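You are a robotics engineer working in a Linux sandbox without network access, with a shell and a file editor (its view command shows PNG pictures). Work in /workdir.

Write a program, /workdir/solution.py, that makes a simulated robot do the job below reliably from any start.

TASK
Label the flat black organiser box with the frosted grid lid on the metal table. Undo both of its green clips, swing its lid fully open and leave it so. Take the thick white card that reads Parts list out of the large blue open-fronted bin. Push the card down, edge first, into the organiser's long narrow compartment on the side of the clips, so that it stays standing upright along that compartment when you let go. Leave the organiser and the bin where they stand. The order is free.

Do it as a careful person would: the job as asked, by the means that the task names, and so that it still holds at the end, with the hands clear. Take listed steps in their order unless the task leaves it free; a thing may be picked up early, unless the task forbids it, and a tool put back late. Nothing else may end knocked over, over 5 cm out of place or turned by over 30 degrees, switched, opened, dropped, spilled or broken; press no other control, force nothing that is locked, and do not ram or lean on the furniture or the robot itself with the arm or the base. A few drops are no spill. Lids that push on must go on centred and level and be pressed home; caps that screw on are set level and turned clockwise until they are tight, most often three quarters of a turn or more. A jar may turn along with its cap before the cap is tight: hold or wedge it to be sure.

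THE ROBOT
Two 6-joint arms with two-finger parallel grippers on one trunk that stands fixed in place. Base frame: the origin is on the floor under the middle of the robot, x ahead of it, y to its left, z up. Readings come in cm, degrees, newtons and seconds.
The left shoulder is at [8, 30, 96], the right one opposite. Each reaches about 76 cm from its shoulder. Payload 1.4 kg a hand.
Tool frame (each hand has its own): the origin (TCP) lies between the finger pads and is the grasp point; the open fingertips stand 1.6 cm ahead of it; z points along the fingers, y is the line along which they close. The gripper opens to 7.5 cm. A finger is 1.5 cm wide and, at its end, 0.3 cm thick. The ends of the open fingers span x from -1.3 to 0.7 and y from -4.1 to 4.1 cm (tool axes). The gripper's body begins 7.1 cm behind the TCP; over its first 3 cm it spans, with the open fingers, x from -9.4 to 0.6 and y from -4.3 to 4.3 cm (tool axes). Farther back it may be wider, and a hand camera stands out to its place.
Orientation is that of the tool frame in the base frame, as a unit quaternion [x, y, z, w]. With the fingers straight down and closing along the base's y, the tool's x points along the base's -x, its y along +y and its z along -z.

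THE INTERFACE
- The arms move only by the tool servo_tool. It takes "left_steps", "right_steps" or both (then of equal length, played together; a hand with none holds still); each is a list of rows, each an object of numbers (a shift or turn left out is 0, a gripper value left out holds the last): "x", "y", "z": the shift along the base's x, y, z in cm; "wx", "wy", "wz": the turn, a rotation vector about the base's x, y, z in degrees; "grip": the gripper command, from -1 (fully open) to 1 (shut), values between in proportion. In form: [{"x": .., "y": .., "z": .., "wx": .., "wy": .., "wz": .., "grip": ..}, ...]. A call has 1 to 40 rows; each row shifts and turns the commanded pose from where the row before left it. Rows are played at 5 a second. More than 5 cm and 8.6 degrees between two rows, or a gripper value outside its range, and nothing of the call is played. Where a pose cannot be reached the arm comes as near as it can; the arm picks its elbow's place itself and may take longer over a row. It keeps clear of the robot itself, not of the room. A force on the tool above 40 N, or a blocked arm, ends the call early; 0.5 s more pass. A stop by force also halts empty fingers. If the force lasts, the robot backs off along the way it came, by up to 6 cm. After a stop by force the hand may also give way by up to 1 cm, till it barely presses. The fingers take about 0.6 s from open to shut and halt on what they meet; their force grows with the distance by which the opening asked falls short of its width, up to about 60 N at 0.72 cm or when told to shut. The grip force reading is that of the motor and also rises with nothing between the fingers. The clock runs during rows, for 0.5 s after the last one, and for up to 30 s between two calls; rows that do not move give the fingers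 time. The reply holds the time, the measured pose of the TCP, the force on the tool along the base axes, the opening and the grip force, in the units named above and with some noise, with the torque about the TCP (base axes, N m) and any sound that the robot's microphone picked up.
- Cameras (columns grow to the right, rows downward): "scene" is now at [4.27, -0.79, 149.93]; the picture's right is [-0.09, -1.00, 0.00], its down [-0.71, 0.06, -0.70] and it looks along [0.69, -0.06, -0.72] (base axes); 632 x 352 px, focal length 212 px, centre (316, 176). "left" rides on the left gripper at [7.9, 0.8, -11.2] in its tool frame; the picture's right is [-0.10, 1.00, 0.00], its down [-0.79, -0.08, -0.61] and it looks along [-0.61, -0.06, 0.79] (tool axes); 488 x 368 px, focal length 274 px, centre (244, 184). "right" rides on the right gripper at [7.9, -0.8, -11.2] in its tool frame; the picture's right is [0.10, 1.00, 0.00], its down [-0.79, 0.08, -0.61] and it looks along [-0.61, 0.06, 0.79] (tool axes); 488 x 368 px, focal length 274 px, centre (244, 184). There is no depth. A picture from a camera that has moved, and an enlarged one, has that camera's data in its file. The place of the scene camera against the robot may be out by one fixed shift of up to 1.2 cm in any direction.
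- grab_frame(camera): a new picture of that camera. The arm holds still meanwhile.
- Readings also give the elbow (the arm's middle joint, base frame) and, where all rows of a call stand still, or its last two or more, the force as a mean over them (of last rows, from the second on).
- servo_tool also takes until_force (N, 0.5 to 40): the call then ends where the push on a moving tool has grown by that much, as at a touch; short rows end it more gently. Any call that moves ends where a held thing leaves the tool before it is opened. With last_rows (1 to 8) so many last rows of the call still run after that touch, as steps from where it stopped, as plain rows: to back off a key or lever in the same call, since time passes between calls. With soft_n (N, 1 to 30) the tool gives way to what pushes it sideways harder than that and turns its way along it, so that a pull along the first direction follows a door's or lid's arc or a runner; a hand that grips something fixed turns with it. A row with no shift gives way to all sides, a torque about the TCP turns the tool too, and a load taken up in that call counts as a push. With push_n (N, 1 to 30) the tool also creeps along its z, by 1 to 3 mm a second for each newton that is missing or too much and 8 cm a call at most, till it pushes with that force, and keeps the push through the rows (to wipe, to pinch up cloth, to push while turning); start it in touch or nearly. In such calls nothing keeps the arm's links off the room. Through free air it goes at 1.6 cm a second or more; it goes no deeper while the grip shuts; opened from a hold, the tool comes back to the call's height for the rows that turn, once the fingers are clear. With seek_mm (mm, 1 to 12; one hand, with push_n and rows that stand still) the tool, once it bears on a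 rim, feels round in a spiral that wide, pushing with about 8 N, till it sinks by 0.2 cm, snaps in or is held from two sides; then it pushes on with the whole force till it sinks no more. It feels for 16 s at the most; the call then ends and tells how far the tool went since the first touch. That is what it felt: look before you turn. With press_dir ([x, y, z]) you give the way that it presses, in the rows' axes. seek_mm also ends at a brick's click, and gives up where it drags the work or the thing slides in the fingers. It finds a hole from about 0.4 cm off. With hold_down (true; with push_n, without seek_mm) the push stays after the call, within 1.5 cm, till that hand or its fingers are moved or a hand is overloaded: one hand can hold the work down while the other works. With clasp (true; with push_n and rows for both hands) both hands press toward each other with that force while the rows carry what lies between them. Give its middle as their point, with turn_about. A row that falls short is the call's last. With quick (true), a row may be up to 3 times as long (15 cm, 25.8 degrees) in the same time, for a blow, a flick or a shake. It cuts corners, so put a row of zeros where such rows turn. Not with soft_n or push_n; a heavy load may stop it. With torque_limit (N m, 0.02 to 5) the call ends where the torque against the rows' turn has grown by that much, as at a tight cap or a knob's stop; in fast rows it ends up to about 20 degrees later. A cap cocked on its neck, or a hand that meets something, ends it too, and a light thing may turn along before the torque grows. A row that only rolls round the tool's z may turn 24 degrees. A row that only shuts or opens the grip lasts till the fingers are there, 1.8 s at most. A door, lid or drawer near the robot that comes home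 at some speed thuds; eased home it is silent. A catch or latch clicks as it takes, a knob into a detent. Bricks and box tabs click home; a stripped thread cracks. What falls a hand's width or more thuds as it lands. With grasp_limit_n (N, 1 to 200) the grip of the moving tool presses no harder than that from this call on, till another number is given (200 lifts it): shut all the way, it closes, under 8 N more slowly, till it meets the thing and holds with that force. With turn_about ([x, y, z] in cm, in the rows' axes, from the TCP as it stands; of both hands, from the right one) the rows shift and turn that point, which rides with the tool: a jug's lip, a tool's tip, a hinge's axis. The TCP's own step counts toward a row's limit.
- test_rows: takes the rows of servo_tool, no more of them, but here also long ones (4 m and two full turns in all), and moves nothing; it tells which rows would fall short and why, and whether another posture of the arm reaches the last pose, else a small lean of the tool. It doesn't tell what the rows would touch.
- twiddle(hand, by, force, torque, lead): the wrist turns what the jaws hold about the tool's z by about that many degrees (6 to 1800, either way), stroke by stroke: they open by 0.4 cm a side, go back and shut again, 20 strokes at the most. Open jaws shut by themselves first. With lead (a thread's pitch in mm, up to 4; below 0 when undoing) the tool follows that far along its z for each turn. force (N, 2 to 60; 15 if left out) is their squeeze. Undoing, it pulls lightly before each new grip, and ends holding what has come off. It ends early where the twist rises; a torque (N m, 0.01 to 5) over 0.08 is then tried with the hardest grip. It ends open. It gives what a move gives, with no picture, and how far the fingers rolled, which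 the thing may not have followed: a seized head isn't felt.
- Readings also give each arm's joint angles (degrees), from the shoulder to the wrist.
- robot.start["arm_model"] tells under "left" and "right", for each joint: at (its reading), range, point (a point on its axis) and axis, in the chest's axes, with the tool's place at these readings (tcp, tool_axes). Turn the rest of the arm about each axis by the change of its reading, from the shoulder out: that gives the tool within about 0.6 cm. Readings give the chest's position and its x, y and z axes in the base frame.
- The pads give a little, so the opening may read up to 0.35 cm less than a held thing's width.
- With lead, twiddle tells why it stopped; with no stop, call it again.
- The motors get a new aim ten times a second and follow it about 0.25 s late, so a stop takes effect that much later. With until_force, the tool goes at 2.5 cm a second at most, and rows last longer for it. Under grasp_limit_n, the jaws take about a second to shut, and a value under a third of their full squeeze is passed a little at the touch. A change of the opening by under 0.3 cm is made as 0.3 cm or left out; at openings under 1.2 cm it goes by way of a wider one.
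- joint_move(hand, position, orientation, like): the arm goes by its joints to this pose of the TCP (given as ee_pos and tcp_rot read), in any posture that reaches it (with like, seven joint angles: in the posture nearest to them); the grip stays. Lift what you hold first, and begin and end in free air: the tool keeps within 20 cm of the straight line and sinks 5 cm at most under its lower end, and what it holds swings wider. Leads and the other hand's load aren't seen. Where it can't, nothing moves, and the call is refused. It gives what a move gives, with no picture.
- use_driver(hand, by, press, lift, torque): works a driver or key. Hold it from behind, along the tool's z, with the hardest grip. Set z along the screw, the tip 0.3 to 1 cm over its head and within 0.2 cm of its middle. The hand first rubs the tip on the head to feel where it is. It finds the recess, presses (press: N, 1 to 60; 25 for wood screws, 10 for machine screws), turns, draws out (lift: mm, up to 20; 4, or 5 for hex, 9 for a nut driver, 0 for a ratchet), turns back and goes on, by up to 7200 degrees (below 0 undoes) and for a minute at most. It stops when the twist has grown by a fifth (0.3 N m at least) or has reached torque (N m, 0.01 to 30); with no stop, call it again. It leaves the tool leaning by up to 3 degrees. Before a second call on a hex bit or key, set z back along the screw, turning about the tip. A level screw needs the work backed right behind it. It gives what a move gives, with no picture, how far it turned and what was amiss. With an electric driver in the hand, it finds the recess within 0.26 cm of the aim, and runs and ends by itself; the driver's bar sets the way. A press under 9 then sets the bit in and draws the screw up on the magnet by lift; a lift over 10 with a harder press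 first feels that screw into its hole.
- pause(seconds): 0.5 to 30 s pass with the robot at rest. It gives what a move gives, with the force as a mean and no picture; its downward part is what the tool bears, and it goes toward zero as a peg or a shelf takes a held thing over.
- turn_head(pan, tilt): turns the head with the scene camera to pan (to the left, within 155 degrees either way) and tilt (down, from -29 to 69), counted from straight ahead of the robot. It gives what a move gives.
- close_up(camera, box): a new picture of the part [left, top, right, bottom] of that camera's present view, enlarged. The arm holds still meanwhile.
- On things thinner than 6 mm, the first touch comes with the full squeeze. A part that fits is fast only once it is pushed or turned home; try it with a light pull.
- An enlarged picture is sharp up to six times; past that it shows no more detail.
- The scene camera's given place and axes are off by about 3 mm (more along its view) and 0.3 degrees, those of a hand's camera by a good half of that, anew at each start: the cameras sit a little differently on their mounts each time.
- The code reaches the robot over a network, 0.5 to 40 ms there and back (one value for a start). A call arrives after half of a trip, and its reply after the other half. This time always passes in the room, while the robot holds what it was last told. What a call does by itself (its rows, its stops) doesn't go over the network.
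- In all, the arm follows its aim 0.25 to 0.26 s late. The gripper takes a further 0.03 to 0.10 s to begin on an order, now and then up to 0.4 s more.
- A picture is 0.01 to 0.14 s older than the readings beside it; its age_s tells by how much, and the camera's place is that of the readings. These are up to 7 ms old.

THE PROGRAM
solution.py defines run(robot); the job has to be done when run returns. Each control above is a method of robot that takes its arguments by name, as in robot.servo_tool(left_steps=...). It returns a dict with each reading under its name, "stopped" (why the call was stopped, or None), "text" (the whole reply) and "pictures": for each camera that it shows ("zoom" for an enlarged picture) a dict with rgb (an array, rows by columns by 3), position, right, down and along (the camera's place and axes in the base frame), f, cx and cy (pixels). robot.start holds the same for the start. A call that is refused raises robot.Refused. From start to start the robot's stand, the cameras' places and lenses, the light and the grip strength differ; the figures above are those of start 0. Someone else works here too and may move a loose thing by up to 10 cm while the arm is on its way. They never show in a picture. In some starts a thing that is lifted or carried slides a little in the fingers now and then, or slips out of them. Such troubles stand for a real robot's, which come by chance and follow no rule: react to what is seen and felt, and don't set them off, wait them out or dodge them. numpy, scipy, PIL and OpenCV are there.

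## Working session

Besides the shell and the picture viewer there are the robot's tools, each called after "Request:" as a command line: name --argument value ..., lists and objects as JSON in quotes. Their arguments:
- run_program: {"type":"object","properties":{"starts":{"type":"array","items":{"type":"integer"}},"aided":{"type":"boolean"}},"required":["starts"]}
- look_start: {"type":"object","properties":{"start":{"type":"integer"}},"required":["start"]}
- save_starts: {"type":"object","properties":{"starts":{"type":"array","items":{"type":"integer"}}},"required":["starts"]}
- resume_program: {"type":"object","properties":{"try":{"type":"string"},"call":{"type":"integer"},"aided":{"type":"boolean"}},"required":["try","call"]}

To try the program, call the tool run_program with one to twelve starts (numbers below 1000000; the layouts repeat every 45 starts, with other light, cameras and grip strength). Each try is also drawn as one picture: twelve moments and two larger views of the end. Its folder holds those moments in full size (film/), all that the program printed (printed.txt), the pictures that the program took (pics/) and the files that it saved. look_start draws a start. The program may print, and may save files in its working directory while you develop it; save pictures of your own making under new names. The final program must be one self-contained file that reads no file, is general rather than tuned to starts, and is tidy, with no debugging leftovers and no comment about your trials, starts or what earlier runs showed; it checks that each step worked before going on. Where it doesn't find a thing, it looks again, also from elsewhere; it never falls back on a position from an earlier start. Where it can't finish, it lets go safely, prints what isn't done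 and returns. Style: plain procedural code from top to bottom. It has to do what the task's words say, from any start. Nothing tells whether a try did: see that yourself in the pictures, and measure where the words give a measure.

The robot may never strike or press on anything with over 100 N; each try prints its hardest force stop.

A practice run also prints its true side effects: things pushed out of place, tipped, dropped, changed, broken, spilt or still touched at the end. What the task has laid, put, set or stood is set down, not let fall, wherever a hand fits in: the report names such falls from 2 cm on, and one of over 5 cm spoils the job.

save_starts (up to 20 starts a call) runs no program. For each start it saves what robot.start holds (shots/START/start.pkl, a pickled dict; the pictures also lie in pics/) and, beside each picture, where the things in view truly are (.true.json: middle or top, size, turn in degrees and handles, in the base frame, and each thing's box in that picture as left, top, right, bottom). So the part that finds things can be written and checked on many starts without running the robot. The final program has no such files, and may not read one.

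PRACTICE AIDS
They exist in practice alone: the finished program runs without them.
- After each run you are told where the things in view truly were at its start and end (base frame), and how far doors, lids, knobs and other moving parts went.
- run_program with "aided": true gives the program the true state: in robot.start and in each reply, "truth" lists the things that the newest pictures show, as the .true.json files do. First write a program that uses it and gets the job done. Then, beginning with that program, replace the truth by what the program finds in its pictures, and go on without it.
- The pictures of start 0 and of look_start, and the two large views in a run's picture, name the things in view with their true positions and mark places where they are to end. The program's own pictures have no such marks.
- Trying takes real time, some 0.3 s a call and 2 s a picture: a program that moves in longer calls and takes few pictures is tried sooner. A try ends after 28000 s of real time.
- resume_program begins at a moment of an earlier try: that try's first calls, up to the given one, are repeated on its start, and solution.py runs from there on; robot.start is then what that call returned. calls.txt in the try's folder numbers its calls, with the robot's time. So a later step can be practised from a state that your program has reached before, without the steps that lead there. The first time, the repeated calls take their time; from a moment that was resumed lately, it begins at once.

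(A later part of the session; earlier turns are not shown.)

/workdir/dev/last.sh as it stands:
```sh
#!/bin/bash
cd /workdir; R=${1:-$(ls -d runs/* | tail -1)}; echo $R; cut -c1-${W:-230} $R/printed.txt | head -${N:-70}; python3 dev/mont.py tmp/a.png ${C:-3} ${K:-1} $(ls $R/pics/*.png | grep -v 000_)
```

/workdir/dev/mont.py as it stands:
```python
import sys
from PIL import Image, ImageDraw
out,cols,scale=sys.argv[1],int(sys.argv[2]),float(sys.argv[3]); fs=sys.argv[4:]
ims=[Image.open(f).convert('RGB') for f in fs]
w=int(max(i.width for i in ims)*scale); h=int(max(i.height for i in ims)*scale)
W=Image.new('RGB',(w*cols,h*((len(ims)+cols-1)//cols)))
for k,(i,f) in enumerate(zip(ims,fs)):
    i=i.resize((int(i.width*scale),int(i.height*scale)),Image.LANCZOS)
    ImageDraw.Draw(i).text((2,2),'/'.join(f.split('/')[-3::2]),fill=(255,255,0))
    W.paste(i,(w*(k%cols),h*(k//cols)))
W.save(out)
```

```bash
cd /workdir; N=22 W=175 dev/last.sh
```

```text
runs/016_start0
unpress t=29.8 left P[46.1  -1.53 92.02] z[ 0.34 -0.24 -0.91] F[-2.8, 2.1, 2.5] gap 0.0 stop=None [] [72.9, 0.0, -0.0, ('org', [49.0, -5.0, 87.5], 0.0, 0), ('man', [51.0, 18.9
 t=32.8 left P[34.12 11.8  96.88] z[ 0.57 -0.01 -0.82] F[4.4, -2.8, 2.6] gap 7.51 stop=None [] [72.9, 0.0, -0.0, ('org', [49.0, -5.0, 87.5], 0.0, 0), ('man', [51.0, 18.9, 93.6
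 t=35.0 right P[ 41.13 -10.93  97.58] z[ 0.31  0.17 -0.94] F[-8.9, -2.2, -4.1] gap 2.59 stop=None [] [72.9, 0.0, -0.0, ('org', [49.0, -5.0, 87.5], 0.0, 0), ('man', [51.0, 18.9
 t=37.1 right P[46.12 -8.39 93.35] z[ 0.28  0.2  -0.94] F[-0.7, -0.7, 0.8] gap 0.0 stop=None [] [72.9, 0.0, -0.0, ('org', [49.0, -5.0, 87.5], 0.0, 0), ('man', [51.0, 18.9, 93.
touch t=38.3 right P[46.09 -8.41 92.56] z[ 0.28  0.2  -0.94] F[5.1, 2.9, 6.9] gap 0.0 stop=None [] [72.9, 0.0, -0.0, ('org', [49.0, -5.0, 87.5], 0.0, 0), ('man', [51.0, 18.9, 
press t=39.4 right P[46.05 -8.42 92.48] z[ 0.28  0.2  -0.94] F[3.8, 2.6, 10.5] gap 0.0 stop=None [] [73.0, 0.0, -0.0, ('org', [49.0, -5.0, 87.5], 0.0, 0), ('man', [51.0, 18.9,
press t=40.5 right P[46.01 -8.39 92.42] z[ 0.28  0.2  -0.94] F[-2.9, -1.3, 10.0] gap 0.0 stop=None [] [73.0, 0.0, -0.0, ('org', [49.0, -5.0, 87.5], 0.0, 0), ('man', [51.0, 18.
press t=41.6 right P[45.96 -8.37 92.33] z[ 0.28  0.2  -0.94] F[-2.1, -0.7, 14.4] gap 0.0 stop=None [] [73.0, 0.0, -0.0, ('org', [49.0, -5.0, 87.5], 0.0, 0), ('man', [51.0, 18.
 t=43.6 left P[36.63  2.82 94.13] z[ 0.58  0.   -0.82] F[-4.0, 6.0, -1.9] gap 7.51 stop=None [] [73.0, 0.0, -0.0, ('org', [49.0, -5.0, 87.5], 0.0, 0), ('man', [51.0, 18.9, 93.
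[-0.54 -0.65  0.43 -2.18 -2.16  0.37] 0.9470899470899471 189
 t=45.3 left P[39.77  3.56 92.85] z[ 0.54  0.03 -0.84] F[0.2, 0.5, -0.5] gap 5.6 stop=None [] [73.1, 0.0, -0.0, ('org', [49.0, -5.0, 87.5], 0.0, 0), ('man', [51.0, 18.9, 93.6]
 t=47.4 left P[40.37  3.71 91.56] z[ 0.54  0.03 -0.84] F[-1.5, 0.6, 0.4] gap 5.6 stop=None [] [73.1, 0.0, -0.0, ('org', [49.0, -5.0, 87.5], 0.0, 0), ('man', [51.0, 18.9, 93.6]
grip t=49.1 left P[40.37  3.78 91.47] z[ 0.53  0.03 -0.84] F[-2.3, 1.5, 0.4] gap 4.0 stop=None [] [73.1, 0.4, -0.0, ('org', [49.0, -5.0, 87.5], 0.0, 0), ('man', [51.0, 18.9, 9
theta 0.0 r 3.93 f 1.5
pull t=50.4 left P[40.01  3.62 91.34] z[ 0.57  0.02 -0.82] F[6.5, -1.7, 3.9] gap 4.0 stop=None [] [73.2, 2.3, -0.0, ('org', [49.0, -5.0, 87.5], 0.0, 0), ('man', [51.0, 18.9, 9
theta 5.0 r 3.92 f 2.5
pull t=51.1 left P[39.89  3.62 91.22] z[ 0.6   0.03 -0.8 ] F[5.1, -2.0, 3.1] gap 4.0 stop=None [] [73.2, 4.3, -0.0, ('org', [49.0, -5.0, 87.5], 0.0, 0), ('man', [51.0, 18.9, 9
theta 6.7 r 3.86 f 2
pull t=52.0 left P[39.73  3.61 91.12] z[ 0.61  0.02 -0.8 ] F[3.4, -1.3, 4.1] gap 4.0 stop=None [] [73.2, 5.7, -0.0, ('org', [49.0, -5.0, 87.5], 0.0, 0), ('man', [51.0, 18.9, 9
theta 9.3 r 3.84 f 3
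pull t=53.0 left P[38.9   3.67 90.69] z[ 0.59  0.02 -0.8 ] F[2.5, -2.7, 3.3] gap 4.0 stop=None [] [73.2, 19.7, -0.0, ('org', [49.0, -5.0, 87.5], 0.0, 0), ('man', [51.0, 18.9, 
theta 23.4 r 3.9 f 4
```

View /workdir/tmp/a.png

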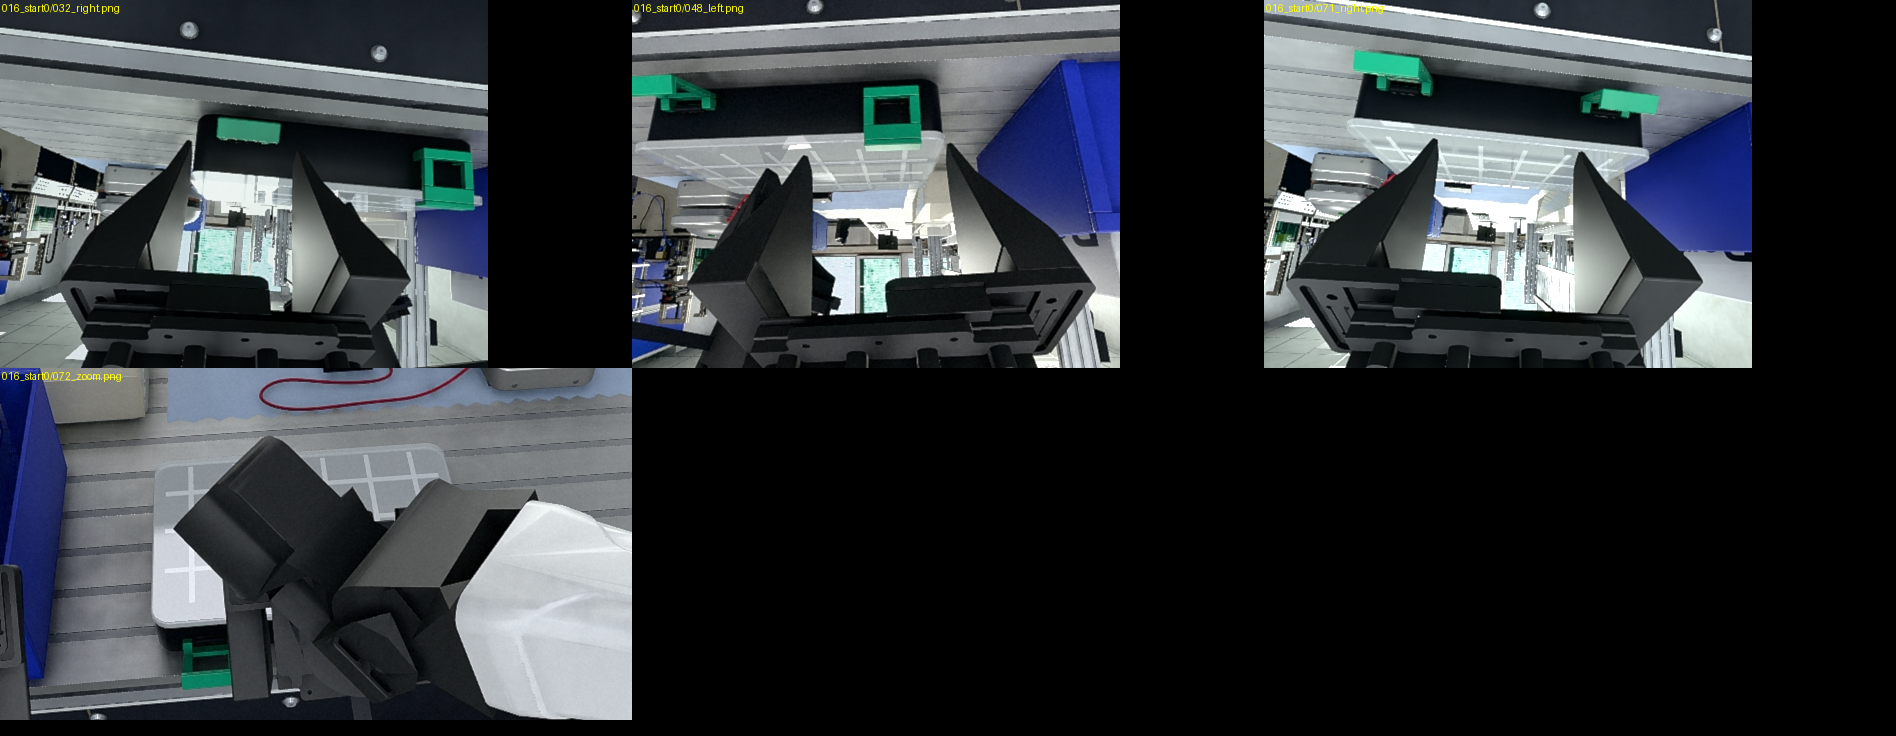

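```bash
cd /workdir; ls; ls dev; cat dev/lib.py; echo ------; cat dev/vis.py
```

```text
dev
pics
runs
shots
solution.py
start0
tmp
cal1.py
cal2.py
e1.py
e2.py
e3.py
e4.py
k2.py
k3.py
kin.py
last.sh
lib.py
mont.py
parts.py
t1.py
vis.py
import numpy as np, cv2, pickle
from scipy.spatial.transform import Rotation as Rot
np.set_printoptions(precision=2,suppress=True,linewidth=170)
S={}
DOWN=np.diag([-1.,1,-1])
def rz(d): return Rot.from_euler('z',d,degrees=True).as_matrix()
def ry(d): return Rot.from_euler('y',d,degrees=True).as_matrix()
def rx(d): return Rot.from_euler('x',d,degrees=True).as_matrix()
def ori(pitch=0,yaw=0,roll=0): return rz(yaw)@ry(-pitch)@DOWN@rz(roll)
def init(robot):
    S['robot']=robot; S['r']=robot.start; S['log']=[]
def keep(r):
    if 'left_ee_pos' in r: S['r']=r
    return r
def pose(h):
    r=S['r']; return np.array(r[h+'_ee_pos']),Rot.from_quat(r[h+'_tcp_rot']).as_matrix()
def rows(d,w,n,grip=None):
    row=dict(x=d[0]/n,y=d[1]/n,z=d[2]/n,wx=w[0]/n,wy=w[1]/n,wz=w[2]/n)
    row={k:float(v) for k,v in row.items()}
    if grip is not None: row['grip']=float(grip)
    return [dict(row) for _ in range(n)]
def show(h,tag=''):
    r=S['r']; P,R=pose(h)
    tr={t['name']:t for t in r.get('truth',[])}
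    ex=[ (tr[k]['now']) for k in tr if k.startswith('near org') and 'now' in tr[k]]+[(k[6:9],tr[k]['centre'],tr[k]['yaw'],tr[k]['tilt']) for k in ('parts organiser','parts manual') if k in tr]
    odd=[l for l in r['text'].split('\n') if not any(l.startswith(p) for p in ('time','left_','right_','chest','head','left joints','right joints'))]
    print(f"{tag} t={r['time']} {h} P{P} z{R[:,2]} F{r[h+'_force']} gap {r[h+'_finger_gap']} stop={r['stopped']} {odd} {ex}")
def servo(h,steps,**k):
    return keep(S['robot'].servo_tool(**{h+'_steps':steps},**k))
def shift(h,d,w=(0,0,0),grip=None,step=2.5,turn=6,still=0,**k):
    d=np.array(d,float); w=np.array(w,float)
    n=int(max(1,np.ceil(np.linalg.norm(d)/step),np.ceil(np.linalg.norm(w)/turn)))
    return servo(h,rows(d,w,n,grip)+[{}]*still,**k)
def goto(h,P,R=None,grip=None,fix=1,**k):
    for i in range(1+fix):
        p,M=pose(h)
        w=np.zeros(3) if R is None else np.degrees(Rot.from_matrix(R@M.T).as_rotvec())
        r=shift(h,np.array(P)-p,w,grip,**k)
        if r['stopped']: break
    return r
def snap(c,box=None):
    r=S['robot'].grab_frame(camera=c) if box is None else S['robot'].close_up(camera=c,box=box)
    p=list(r['pictures'].values())[0]
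    S['log'].append(dict(cam=c,pic=p,r={k:v for k,v in S['r'].items() if k!='pictures'},truth=r.get('truth')))
    return p
def dump(): pickle.dump(S['log'],open('log.pkl','wb'))
STIFF=np.array([80,80,80,80,10,10,10.])
def jacobian(h):
    m=S.get('model',S['robot'].start.get('arm_model') or MODEL)[h]; q=S['r'][h+'_joint angles']
    R,t=np.eye(3),np.zeros(3); ax,pt=[],[]
    for a,p,at,now in zip(np.array(m['axis']),np.array(m['point']),m['at'],q):
        ax.append(R@a); pt.append(R@p+t)
        Ri=Rot.from_rotvec(a*np.radians(now-at)).as_matrix(); t=t+R@(p-Ri@p); R=R@Ri
    tip=R@np.array(m['tcp'])+t+1.6*R@np.array(m['tool_axes'][2])
    tcp=R@np.array(m['tcp'])+t
    ax,pt=np.array(ax),np.array(pt)
    return ax,pt,tcp,tip
def yield_for(h,F):
    ax,pt,tcp,tip=jacobian(h)
    dq=(np.cross(ax,tip-pt)/100)@np.array(F,float)/STIFF
    return dq@np.cross(ax,tcp-pt),np.degrees(dq@ax)
MODEL={'left': {'at': [-0.28, 7.73, 0.0, 117.67, 55.45, 89.62, -0.25], 'range': [[-148.0, 173.0], [-88.0, 118.0], [0.0, 0.0], [2.0, 175.0], [-88.0, 88.0], [2.0, 178.0], [-118.0, 118.0]], 'point': [[6.0, 30.0, -4.09], [8.0, 30.01, 0.0], [8.0, 30.01, 0.0], [11.55, 30.02, 26.16], [35.0, 30.14, 16.86], [38.84, 30.16, 9.4], [34.83, 30.12, 5.93]], 'axis': [[0.0, 0.0, -1.0], [-0.0049, 1.0, 0.0], [0.0, 0.0, 0.0], [-0.0049, 1.0, 0.0], [-0.0049, 1.0, 0.0], [0.9999, 0.0049, -0.0148], [0.0148, 0.0067, 0.9999]], 'slides': [False, False, False, False, False, False, False], 'tcp': [30.24, 30.03, -7.1], 'tool_axes': [[-0.9999, -0.0005, 0.0148], [-0.0006, 1.0, -0.0067], [-0.0148, -0.0067, -0.9999]]}, 'right': {'at': [0.29, 26.79, 0.0, 93.34, 59.85, 89.58, -0.23], 'range': [[-148.0, 173.0], [-88.0, 118.0], [0.0, 0.0], [2.0, 175.0], [-88.0, 88.0], [2.0, 178.0], [-118.0, 118.0]], 'point': [[6.0, -30.0, -4.09], [8.0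, -29.99, 0.0], [8.0, -29.99, 0.0], [19.9, -29.93, 23.57], [44.1, -29.8, 16.46], [48.05, -29.78, 9.06], [44.1, -29.78, 5.53]], 'axis': [[0.0, 0.0, 1.0], [-0.0051, 1.0, 0.0], [0.0, 0.0, 0.0], [-0.0051, 1.0, 0.0], [-0.0051, 1.0, 0.0], [-1.0, -0.0051, -0.0004], [0.0003, 0.0073, -1.0]], 'slides': [False, False, False, False, False, False, False], 'tcp': [39.71, -29.72, -7.57], 'tool_axes': [[-1.0, -0.0092, -0.0004], [-0.0092, 0.9999, 0.0073], [0.0003, 0.0073, -1.0]]}}
------
import itertools
from scipy.optimize import least_squares
from scipy.ndimage import map_coordinates, gaussian_filter, gaussian_filter1d
CUBE=np.array(list(itertools.product((0,1),repeat=3)))
EDGES=np.array([(a,b) for a in range(8) for b in range(a) if abs(CUBE[a]-CUBE[b]).sum()==1])
def cuboid(x,y,z): return np.array(list(itertools.product(x,y,z)),float)
CLIP_PIVOT=np.array([-7.6,0,2.2])
CLIP=np.array([cuboid((-8.9,-8.55),(-2,2),(1.85,2.67)),cuboid((-8.9,-8.55),(-2,2),(4.8,5.95)),
  cuboid((-8.9,-8.55),(-2,-1.28),(2.6,4.9)),cuboid((-8.9,-8.55),(1.28,2),(2.6,4.9)),
  cuboid((-8.9,-7.7),(-2,2),(5.93,6.28)),cuboid((-8.6,-7.65),(-2,-1.28),(1.85,2.6)),cuboid((-8.6,-7.65),(1.28,2),(1.85,2.6))])
def clips(angles):
    return np.concatenate([(CLIP-CLIP_PIVOT)@ry(-a).T+CLIP_PIVOT+[0,y,0] for a,y in zip(angles,(-8,8))])
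def project(pic,pts):
    d=pts-pic['position']; z=np.maximum(d@pic['along'],1.0)
    return np.stack([pic['cx']-.5+pic['f']*(d@pic['right'])/z,pic['cy']-.5+pic['f']*(d@pic['down'])/z],-1)
def ray(pic,u,v):
    return pic['along']+pic['right']*(u+.5-pic['cx'])/pic['f']+pic['down']*(v+.5-pic['cy'])/pic['f']
def draw(pic,solids):
    m=np.zeros(pic['rgb'].shape[:2],np.uint8)
    for px in project(pic,solids):
        cv2.fillConvexPoly(m,cv2.convexHull(np.round(px*16).astype(np.int32)),1,shift=4)
    return m
def sample(img,px,order=1):
    return map_coordinates(img,[px[...,1],px[...,0]],order=order,mode='nearest')
def green(pic):
    c=pic['rgb'].astype(np.float32)
    return np.clip(np.minimum(c[...,1]-c[...,0],4*(c[...,1]-c[...,2])+20),0,None)
def green_mask(pic):
    c=cv2.GaussianBlur(pic['rgb'],(0,0),.8).astype(np.float32)
    return ((c[...,1]>1.6*c[...,0]+15)&(c[...,1]>1.05*c[...,2])).astype(np.uint8)
def outline(pic,solids,hidden=None):
    px=project(pic,solids); mask=draw(pic,solids); h,w=mask.shape
    s,a,b,t=[],[],[],[]
    for i in range(len(solids)):
        for e0,e1 in EDGES:
            n=int(min(np.linalg.norm(px[i,e0]-px[i,e1]),300)/4)
            s+=[i]*n; a+=[e0]*n; b+=[e1]*n; t+=list((np.arange(n)+.5)/max(n,1))
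    s,a,b,t=np.array(s,int),np.array(a,int),np.array(b,int),np.array(t)[:,None]
    p=project(pic,solids[s,a]*(1-t)+solids[s,b]*t)
    d=px[s,b]-px[s,a]; n=d[:,::-1]*[1,-1]/np.linalg.norm(d,axis=1,keepdims=True)
    side=sample(mask,p-1.6*n,0).astype(int)-sample(mask,p+1.6*n,0)
    ok=(side!=0)&(p>3).all(1)&(p<[w-4,h-4]).all(1)
    if hidden is not None: ok&=sample(hidden,p,0)==0
    return s[ok],a[ok],b[ok],t[ok],p[ok],(n*side[:,None])[ok]
def fit(pic,feature,model,x0,sigma,reaches=(12,8,5,3,3),start=None,floor=4,hidden=None):
    x=np.array(x0 if start is None else start,float); x0=np.array(x0,float)
    for reach in reaches:
        s,a,b,t,p,n=outline(pic,model(x),hidden)
        if len(s)<10: return x,0.,0
        off=np.arange(-reach-2,reach+2.01,.25)
        prof=sample(feature,p[:,None]+off[None,:,None]*n[:,None])
        drop=-gaussian_filter1d(prof,3,axis=1,order=1)*4
        k=np.argmax(drop*np.exp(-.5*(off/reach)**2)**(reach>3)*(abs(off)<=reach),1)
        ok=drop[np.arange(len(k)),k]>floor
        goal=p+off[k,None]*n
        def res(x):
            c=model(x); q=project(pic,c[s,a]*(1-t)+c[s,b]*t)
            return ((q-goal)*n).sum(1)[ok]
        for _ in range(3):
            r=res(x); J=np.stack([(res(x+.01*e)-r)/.01 for e in np.eye(len(x))],1)
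            wt=.25/(1+(r/(reach/4))**2)
            x=x-np.linalg.solve(J.T@(J*wt[:,None])+np.diag(1/np.square(sigma)),J.T@(r*wt)+(x-x0)/np.square(sigma))
    return x,float((abs(res(x))<1.2).sum()/len(s)),len(s)
def best_shift(pic,mask,solids,reach):
    pad=cv2.copyMakeBorder(mask.astype(np.float32),reach,reach,reach,reach,cv2.BORDER_CONSTANT)
    sc=cv2.matchTemplate(pad,cv2.GaussianBlur(draw(pic,solids).astype(np.float32),(0,0),2),cv2.TM_CCORR)
    return np.array(cv2.minMaxLoc(sc)[3])-reach
def rotv(w): return Rot.from_rotvec(np.radians(w)).as_matrix()
def hand_fit(pic,tcp,world,feature,mask,extra=(),extra_sigma=()):
    "true = tcp + d + R (read - tcp)"
    model=lambda x:(world(x[6:])-tcp-x[:3])@rotv(x[3:6])+tcp
    x0=np.r_[np.zeros(6),extra]
    sh=best_shift(pic,mask,model(x0),70)
    dist=(model(x0).mean((0,1))-pic['position'])@pic['along']
    st=x0.copy(); st[:3]=-(pic['right']*sh[0]+pic['down']*sh[1])*dist/pic['f']
    return fit(pic,feature,model,x0,np.r_[[1.5]*3,[4]*3,extra_sigma],(20,14,10,7,5,3,3),st)+(model,)
def overlay(pic,solids,name,k=2):
    im=cv2.resize(np.ascontiguousarray(pic['rgb'][:,:,::-1]),None,fx=k,fy=k,interpolation=cv2.INTER_CUBIC)
    for q in outline(pic,solids)[4]: cv2.circle(im,tuple(np.round(((q+.5)*k-.5)*16).astype(int)),14,(0,0,255),-1,cv2.LINE_AA,4)
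    cv2.imwrite(name,im)
```

```bash
cd /workdir; cat dev/parts.py; echo ------; cat dev/e2.py; echo ------; cat dev/e3.py; echo -----; cat dev/kin.py; echo; cat dev/last.sh; tail -5 runs/016_start0/calls.txt; cat dev/mont.py
```

```text
def press(h,N):
    d,w=yield_for(h,[0,0,-N])
    shift(h,[0,0,-1.3],step=.5); show(h,'touch')
    for i in range(3):
        shift(h,d/3,w/3,step=.7); show(h,'press')
    return d,w
def pull(h,O,cy):
    P0,R0=pose(h); g=np.array([-8.6,0,6.0])-CLIP_PIVOT
    gt=R0.T@(O+CLIP_PIVOT+[0,cy,0]+g-S['off']-P0); G0=P0+R0@gt
    cP,cR=P0.copy(),R0.copy(); f=1.5; last=0
    for i in range(20):
        P,R=pose(h); v=P+R@gt-G0+g
        th=np.degrees(np.arctan2(-v[0],v[2])-np.arctan2(-g[0],g[2]))
        print('theta',round(th,1),'r',round(np.hypot(v[0],v[2]),2),'f',f)
        if th>68: break
        f=min(f+1,7) if th-last<4 else 2; last=th
        goal=min(th+8,75); t=ry(-th)@np.array([-g[2],0,g[0]]); t/=np.linalg.norm(t)
        d,w=yield_for(h,f*t)
        Rg=ry(-.3*goal)@R0; Pg=G0-g+ry(-goal)@g-Rg@gt
        nP,nR=Pg+d,rotv(w)@Rg
        shift(h,nP-cP,np.degrees(Rot.from_matrix(nR@cR.T).as_rotvec()),step=.6); cP,cR=nP,nR; show(h,'pull')
    P,R=pose(h); shift(h,P-cP,np.degrees(Rot.from_matrix(R@cR.T).as_rotvec())); show(h,'relax')
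------
def press(h,N):
    d,w=yield_for(h,[0,0,-N])
    shift(h,[0,0,-1.3],step=.5); show(h,'touch')
    for i in range(3):
        shift(h,d/3,w/3,step=.7); show(h,'press')
    return d,w
def pull(h,O,cy):
    P0,R0=pose(h); g=np.array([-8.6,0,6.0])-CLIP_PIVOT
    gt=R0.T@(O+CLIP_PIVOT+[0,cy,0]+g-S['off']-P0); G0=P0+R0@gt
    cP,cR=P0.copy(),R0.copy(); f=1.5; last=0
    for i in range(20):
        P,R=pose(h); v=P+R@gt-G0+g
        th=np.degrees(np.arctan2(-v[0],v[2])-np.arctan2(-g[0],g[2]))
        print('theta',round(th,1),'r',round(np.hypot(v[0],v[2]),2),'f',f)
        if th>68: break
        f=min(f+1,7) if th-last<4 else max(f-1,1); last=th
        goal=min(th+8,75); t=ry(-th)@np.array([-g[2],0,g[0]]); t/=np.linalg.norm(t)
        d,w=yield_for(h,f*t)
        Rg=ry(-.3*goal)@R0; Pg=G0-g+ry(-goal)@g-Rg@gt
        nP,nR=Pg+d,rotv(w)@Rg
        shift(h,nP-cP,np.degrees(Rot.from_matrix(nR@cR.T).as_rotvec()),step=.6); cP,cR=nP,nR; show(h,'pull')
    P,R=pose(h); shift(h,P-cP,np.degrees(Rot.from_matrix(R@cR.T).as_rotvec())); show(h,'relax')
def run(robot):
    init(robot); h='right'; O=np.array([49,-5,85.])
    goto(h,[35,-25,97],ori(20),fix=0); 
    goto('left',[30,15,101],ori(30,-20),fix=0,grip=1); 
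    goto('left',O+[-3,3.5,12],ori(25,-35),fix=0); show('left')
    goto('left',O+[-3,3.5,8.2],ori(25,-35),fix=1); show('left')
    press('left',12)
    goto(h,[36.5,-13,94],ori(35)); show(h)
    pic=snap(h); x,q,n,model=hand_fit(pic,pose(h)[0],lambda e:clips((0,0))+O,green(pic),green_mask(pic)); print(x,q,n)
    R=rotv(x[3:6]).T@ori(35); z=ori(35)[:,2]; S['off']=x[:3]
    T=O+[-8.25,-8,5.85]-1.6*z
    goto(h,T-1.5*z-x[:3],R,grip=-.5,fix=1); show(h)
    goto(h,T-x[:3],R,fix=1,step=.5); show(h)
    servo(h,[{'grip':1}],grasp_limit_n=12); show(h,'grip')
    pull(h,O,-8)
    servo(h,[{'grip':-.5}]); show(h,'open')
    shift(h,[-2,0,4]); show(h)
    snap(h); show('left')
    dump()
------
def run(robot):
    init(robot); O=np.array([49,-5,85.])
    d,w=yield_for('left',[0,0,-12]); shift('left',-d,-w); show('left','unpress')
    shift('left',[0,0,5]); goto('left',[34,12,97],ori(35),grip=-1,fix=0); show('left')
    goto('right',O+[-8,-6,12],ori(20,30),fix=0,grip=1); show('right')
    goto('right',O+[-3,-3.5,8.2],ori(20,35),fix=1); show('right')
    d,w=press('right',12)
    h='left'
    goto(h,[36.5,3,94],ori(35)); show(h)
    pic=snap(h); x,q,n,model=hand_fit(pic,pose(h)[0],lambda e:clips((73,0))+O,green(pic),green_mask(pic)); print(x,q,n)
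    R=rotv(x[3:6]).T@ori(35); z=ori(35)[:,2]; S['off']=x[:3]
    T=O+[-8.25,8,5.85]-1.6*z
    goto(h,T-1.5*z-x[:3],R,grip=-.5,fix=1); show(h)
    goto(h,T-x[:3],R,fix=1,step=.5); show(h)
    servo(h,[{'grip':1}],grasp_limit_n=12); show(h,'grip')
    pull(h,O,8)
    servo(h,[{'grip':-.5}]); show(h,'open')
    shift(h,[-2,0,4]); show(h)
    goto(h,[30,18,97],ori(35),grip=-1,fix=0)
    h='right'
    shift(h,-d,-w); shift(h,[0,0,4]); goto(h,O+[-14,0,10],ori(40),grip=-1); show(h)
    pic=snap(h); x,q,n,model=hand_fit(pic,pose(h)[0],lambda e:clips(e)+O,green(pic),green_mask(pic),(73,73),(10,10)); print(x,q,n)
    snap('scene',[265,165,370,245])
    dump()
-----
import numpy as np, pickle
from scipy.spatial.transform import Rotation as Rot
from scipy.optimize import least_squares
D=pickle.load(open('/workdir/shots/0/start.pkl','rb'))
AM=D['arm_model']; CH=np.array([0,0,96.])
def fk(hand,q,links=False,am=AM):
    m=am[hand]; R=np.eye(3); t=np.zeros(3); pts=[]
    for i in range(7):
        a=np.array(m['axis'][i]); p=np.array(m['point'][i])
        pts.append(R@p+t+CH)
        if np.linalg.norm(a)<.5: continue
        Ri=Rot.from_rotvec(a/np.linalg.norm(a)*np.radians(q[i]-m['at'][i])).as_matrix()
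        t=t+R@(p-Ri@p); R=R@Ri
    P=R@np.array(m['tcp'])+t+CH; M=R@np.array(m['tool_axes']).T
    return (P,M,pts) if links else (P,M)
IDX=[0,1,3,4,5,6]
def ik(hand,P,M,q0=None):
    m=AM[hand]; rg=np.array(m['range'])[IDX]
    q0=np.array(m['at'] if q0 is None else q0,float)
    def f(x):
        q=np.zeros(7); q[IDX]=x
        p,R=fk(hand,q)
        return np.r_[p-P, 20*Rot.from_matrix(R@M.T).as_rotvec()]
    s=least_squares(f,np.clip(q0[IDX],rg[:,0]+.1,rg[:,1]-.1),bounds=(rg[:,0],rg[:,1]))
    q=np.zeros(7); q[IDX]=s.x
    return q,np.linalg.norm(s.fun)
DOWN=np.diag([-1.,1,-1])
def ori(pitch=0,yaw=0,roll=0):
    "pitch>0: fingers tilt forward; then yaw about base z; roll about tool z"
    return Rot.from_euler('z',yaw,degrees=True).as_matrix()@Rot.from_euler('y',-pitch,degrees=True).as_matrix()@DOWN@Rot.from_euler('z',roll,degrees=True).as_matrix()
if __name__=='__main__':
    np.set_printoptions(precision=1,suppress=True,linewidth=150)
    print(fk('right',[24.5, 33.7, 0.0, 58.1, 87.4, 89.3, 23.7]))
    print('card pick, left')
    for x,y in ((51,18.9),(56,8.9),(61,13.9)):
        for pit in (0,20,30,40,50,60):
            for dx in (0,-4):
                print(x,y,pit,dx,[ (z,round(ik('left',np.array([x+dx,y,z]),ori(pit))[1],1)) for z in (99,106,113,116)])
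    print('card place, left')
    for x,y in ((43,-5),(48,-15),(53,-10)):
        for pit in (0,20,30,40,50,60):
            print(x,y,pit,[ (z,round(ik('left',np.array([x,y,z]),ori(pit,-90))[1],1)) for z in (99,106,113,116)], ik('left',np.array([x,y,106]),ori(pit,-90))[0])

#!/bin/bash
cd /workdir; R=${1:-$(ls -d runs/* | tail -1)}; echo $R; cut -c1-${W:-230} $R/printed.txt | head -${N:-70}; python3 dev/mont.py tmp/a.png ${C:-3} ${K:-1} $(ls $R/pics/*.png | grep -v 000_)
56 61.6 s servo_tool
57 63.5 s servo_tool
58 64.2 s servo_tool
59 64.2 s grab_frame
60 64.3 s close_up
import sys
from PIL import Image, ImageDraw
out,cols,scale=sys.argv[1],int(sys.argv[2]),float(sys.argv[3]); fs=sys.argv[4:]
ims=[Image.open(f).convert('RGB') for f in fs]
w=int(max(i.width for i in ims)*scale); h=int(max(i.height for i in ims)*scale)
W=Image.new('RGB',(w*cols,h*((len(ims)+cols-1)//cols)))
for k,(i,f) in enumerate(zip(ims,fs)):
    i=i.resize((int(i.width*scale),int(i.height*scale)),Image.LANCZOS)
    ImageDraw.Draw(i).text((2,2),'/'.join(f.split('/')[-3::2]),fill=(255,255,0))
    W.paste(i,(w*(k%cols),h*(k//cols)))
W.save(out)
```

View /workdir/start0/pics/000_scene.png

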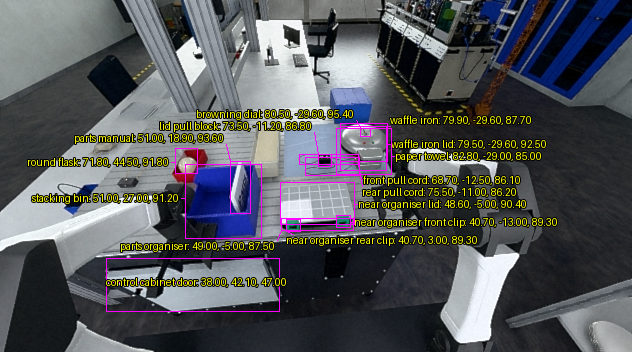

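```bash
cd /workdir; ls runs/016_start0 runs/016_start0/pics runs/016_start0/film; python3 dev/mont.py tmp/a.png 2 1.5 $(ls runs/016_start0/pics/*.png | grep -v 000_); cat shots/0/pics/000_scene.true.json | python3 -c "
import json,sys
d=json.load(sys.stdin)
for t in (d if isinstance(d,list) else d.get('things',d)):
    print(t)
" | grep -i -E "organ|parts|bin" | cut -c1-700
```

```text
runs/016_start0:
calls.txt
film
film.png
log.pkl
pics
printed.txt
solution.py

runs/016_start0/film:
00_0s.png
01_6s.png
02_12s.png
03_17s.png
04_22s.png
05_28s.png
06_38s.png
07_44s.png
08_49s.png
09_55s.png
10_61s.png
11_64s.png

runs/016_start0/pics:
032_right.json
032_right.png
048_left.json
048_left.png
071_right.json
071_right.png
072_zoom.json
072_zoom.png
{'name': 'near organiser front clip', 'centre': [40.7, -13.0, 89.3], 'handles': [[40.7, -13.0, 91.1]], 'moves': 'turns', 'axis': [0.0, -1.0, 0.0], 'pivot': [41.4, -13.0, 87.2], 'now': 0.0, 'shut_open': [0.0, 75.0], 'box': [336, 215, 350, 227]}
{'name': 'near organiser rear clip', 'centre': [40.7, 3.0, 89.3], 'handles': [[40.7, 3.0, 91.1]], 'moves': 'turns', 'axis': [0.0, -1.0, 0.0], 'pivot': [41.4, 3.0, 87.2], 'now': 0.0, 'shut_open': [0.0, 75.0], 'box': [286, 219, 300, 231]}
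{'name': 'near organiser lid', 'centre': [48.6, -5.0, 90.4], 'handles': [[41.2, -5.0, 90.5]], 'moves': 'turns', 'axis': [0.0, 1.0, 0.0], 'pivot': [56.4, -5.0, 90.3], 'now': -0.0, 'shut_open': [0.0, 105.0], 'box': [280, 182, 354, 224]}
{'name': 'parts manual', 'centre': [51.0, 18.9, 93.6], 'size': [1.2, 15.0, 16.5], 'yaw': -90.0, 'tilt': 0, 'foot_top_z': [85.4, 101.9], 'box': [230, 161, 250, 213]}
{'name': 'stacking bin', 'centre': [51.0, 27.0, 91.2], 'size': [23.1, 21.0, 12.5], 'yaw': -90.0, 'tilt': 0, 'foot_top_z': [85.0, 97.5], 'box': [185, 164, 261, 238]}
{'name': 'parts organiser', 'centre': [49.0, -5.0, 87.5], 'size': [14.8, 24.0, 5.0], 'yaw': 0.0, 'tilt': 0, 'foot_top_z': [85.0, 90.0], 'box': [281, 218, 353, 230]}
{'name': 'control cabinet door', 'centre': [38.0, 42.1, 47.0], 'handles': [[35.4, 64.0, 59.5]], 'moves': 'turns', 'axis': [0.0, 0.0, 1.0], 'pivot': [38.0, 14.8, 0.0], 'now': 0.0, 'shut_open': [0.0, 115.0], 'box': [106, 258, 279, 311]}
```

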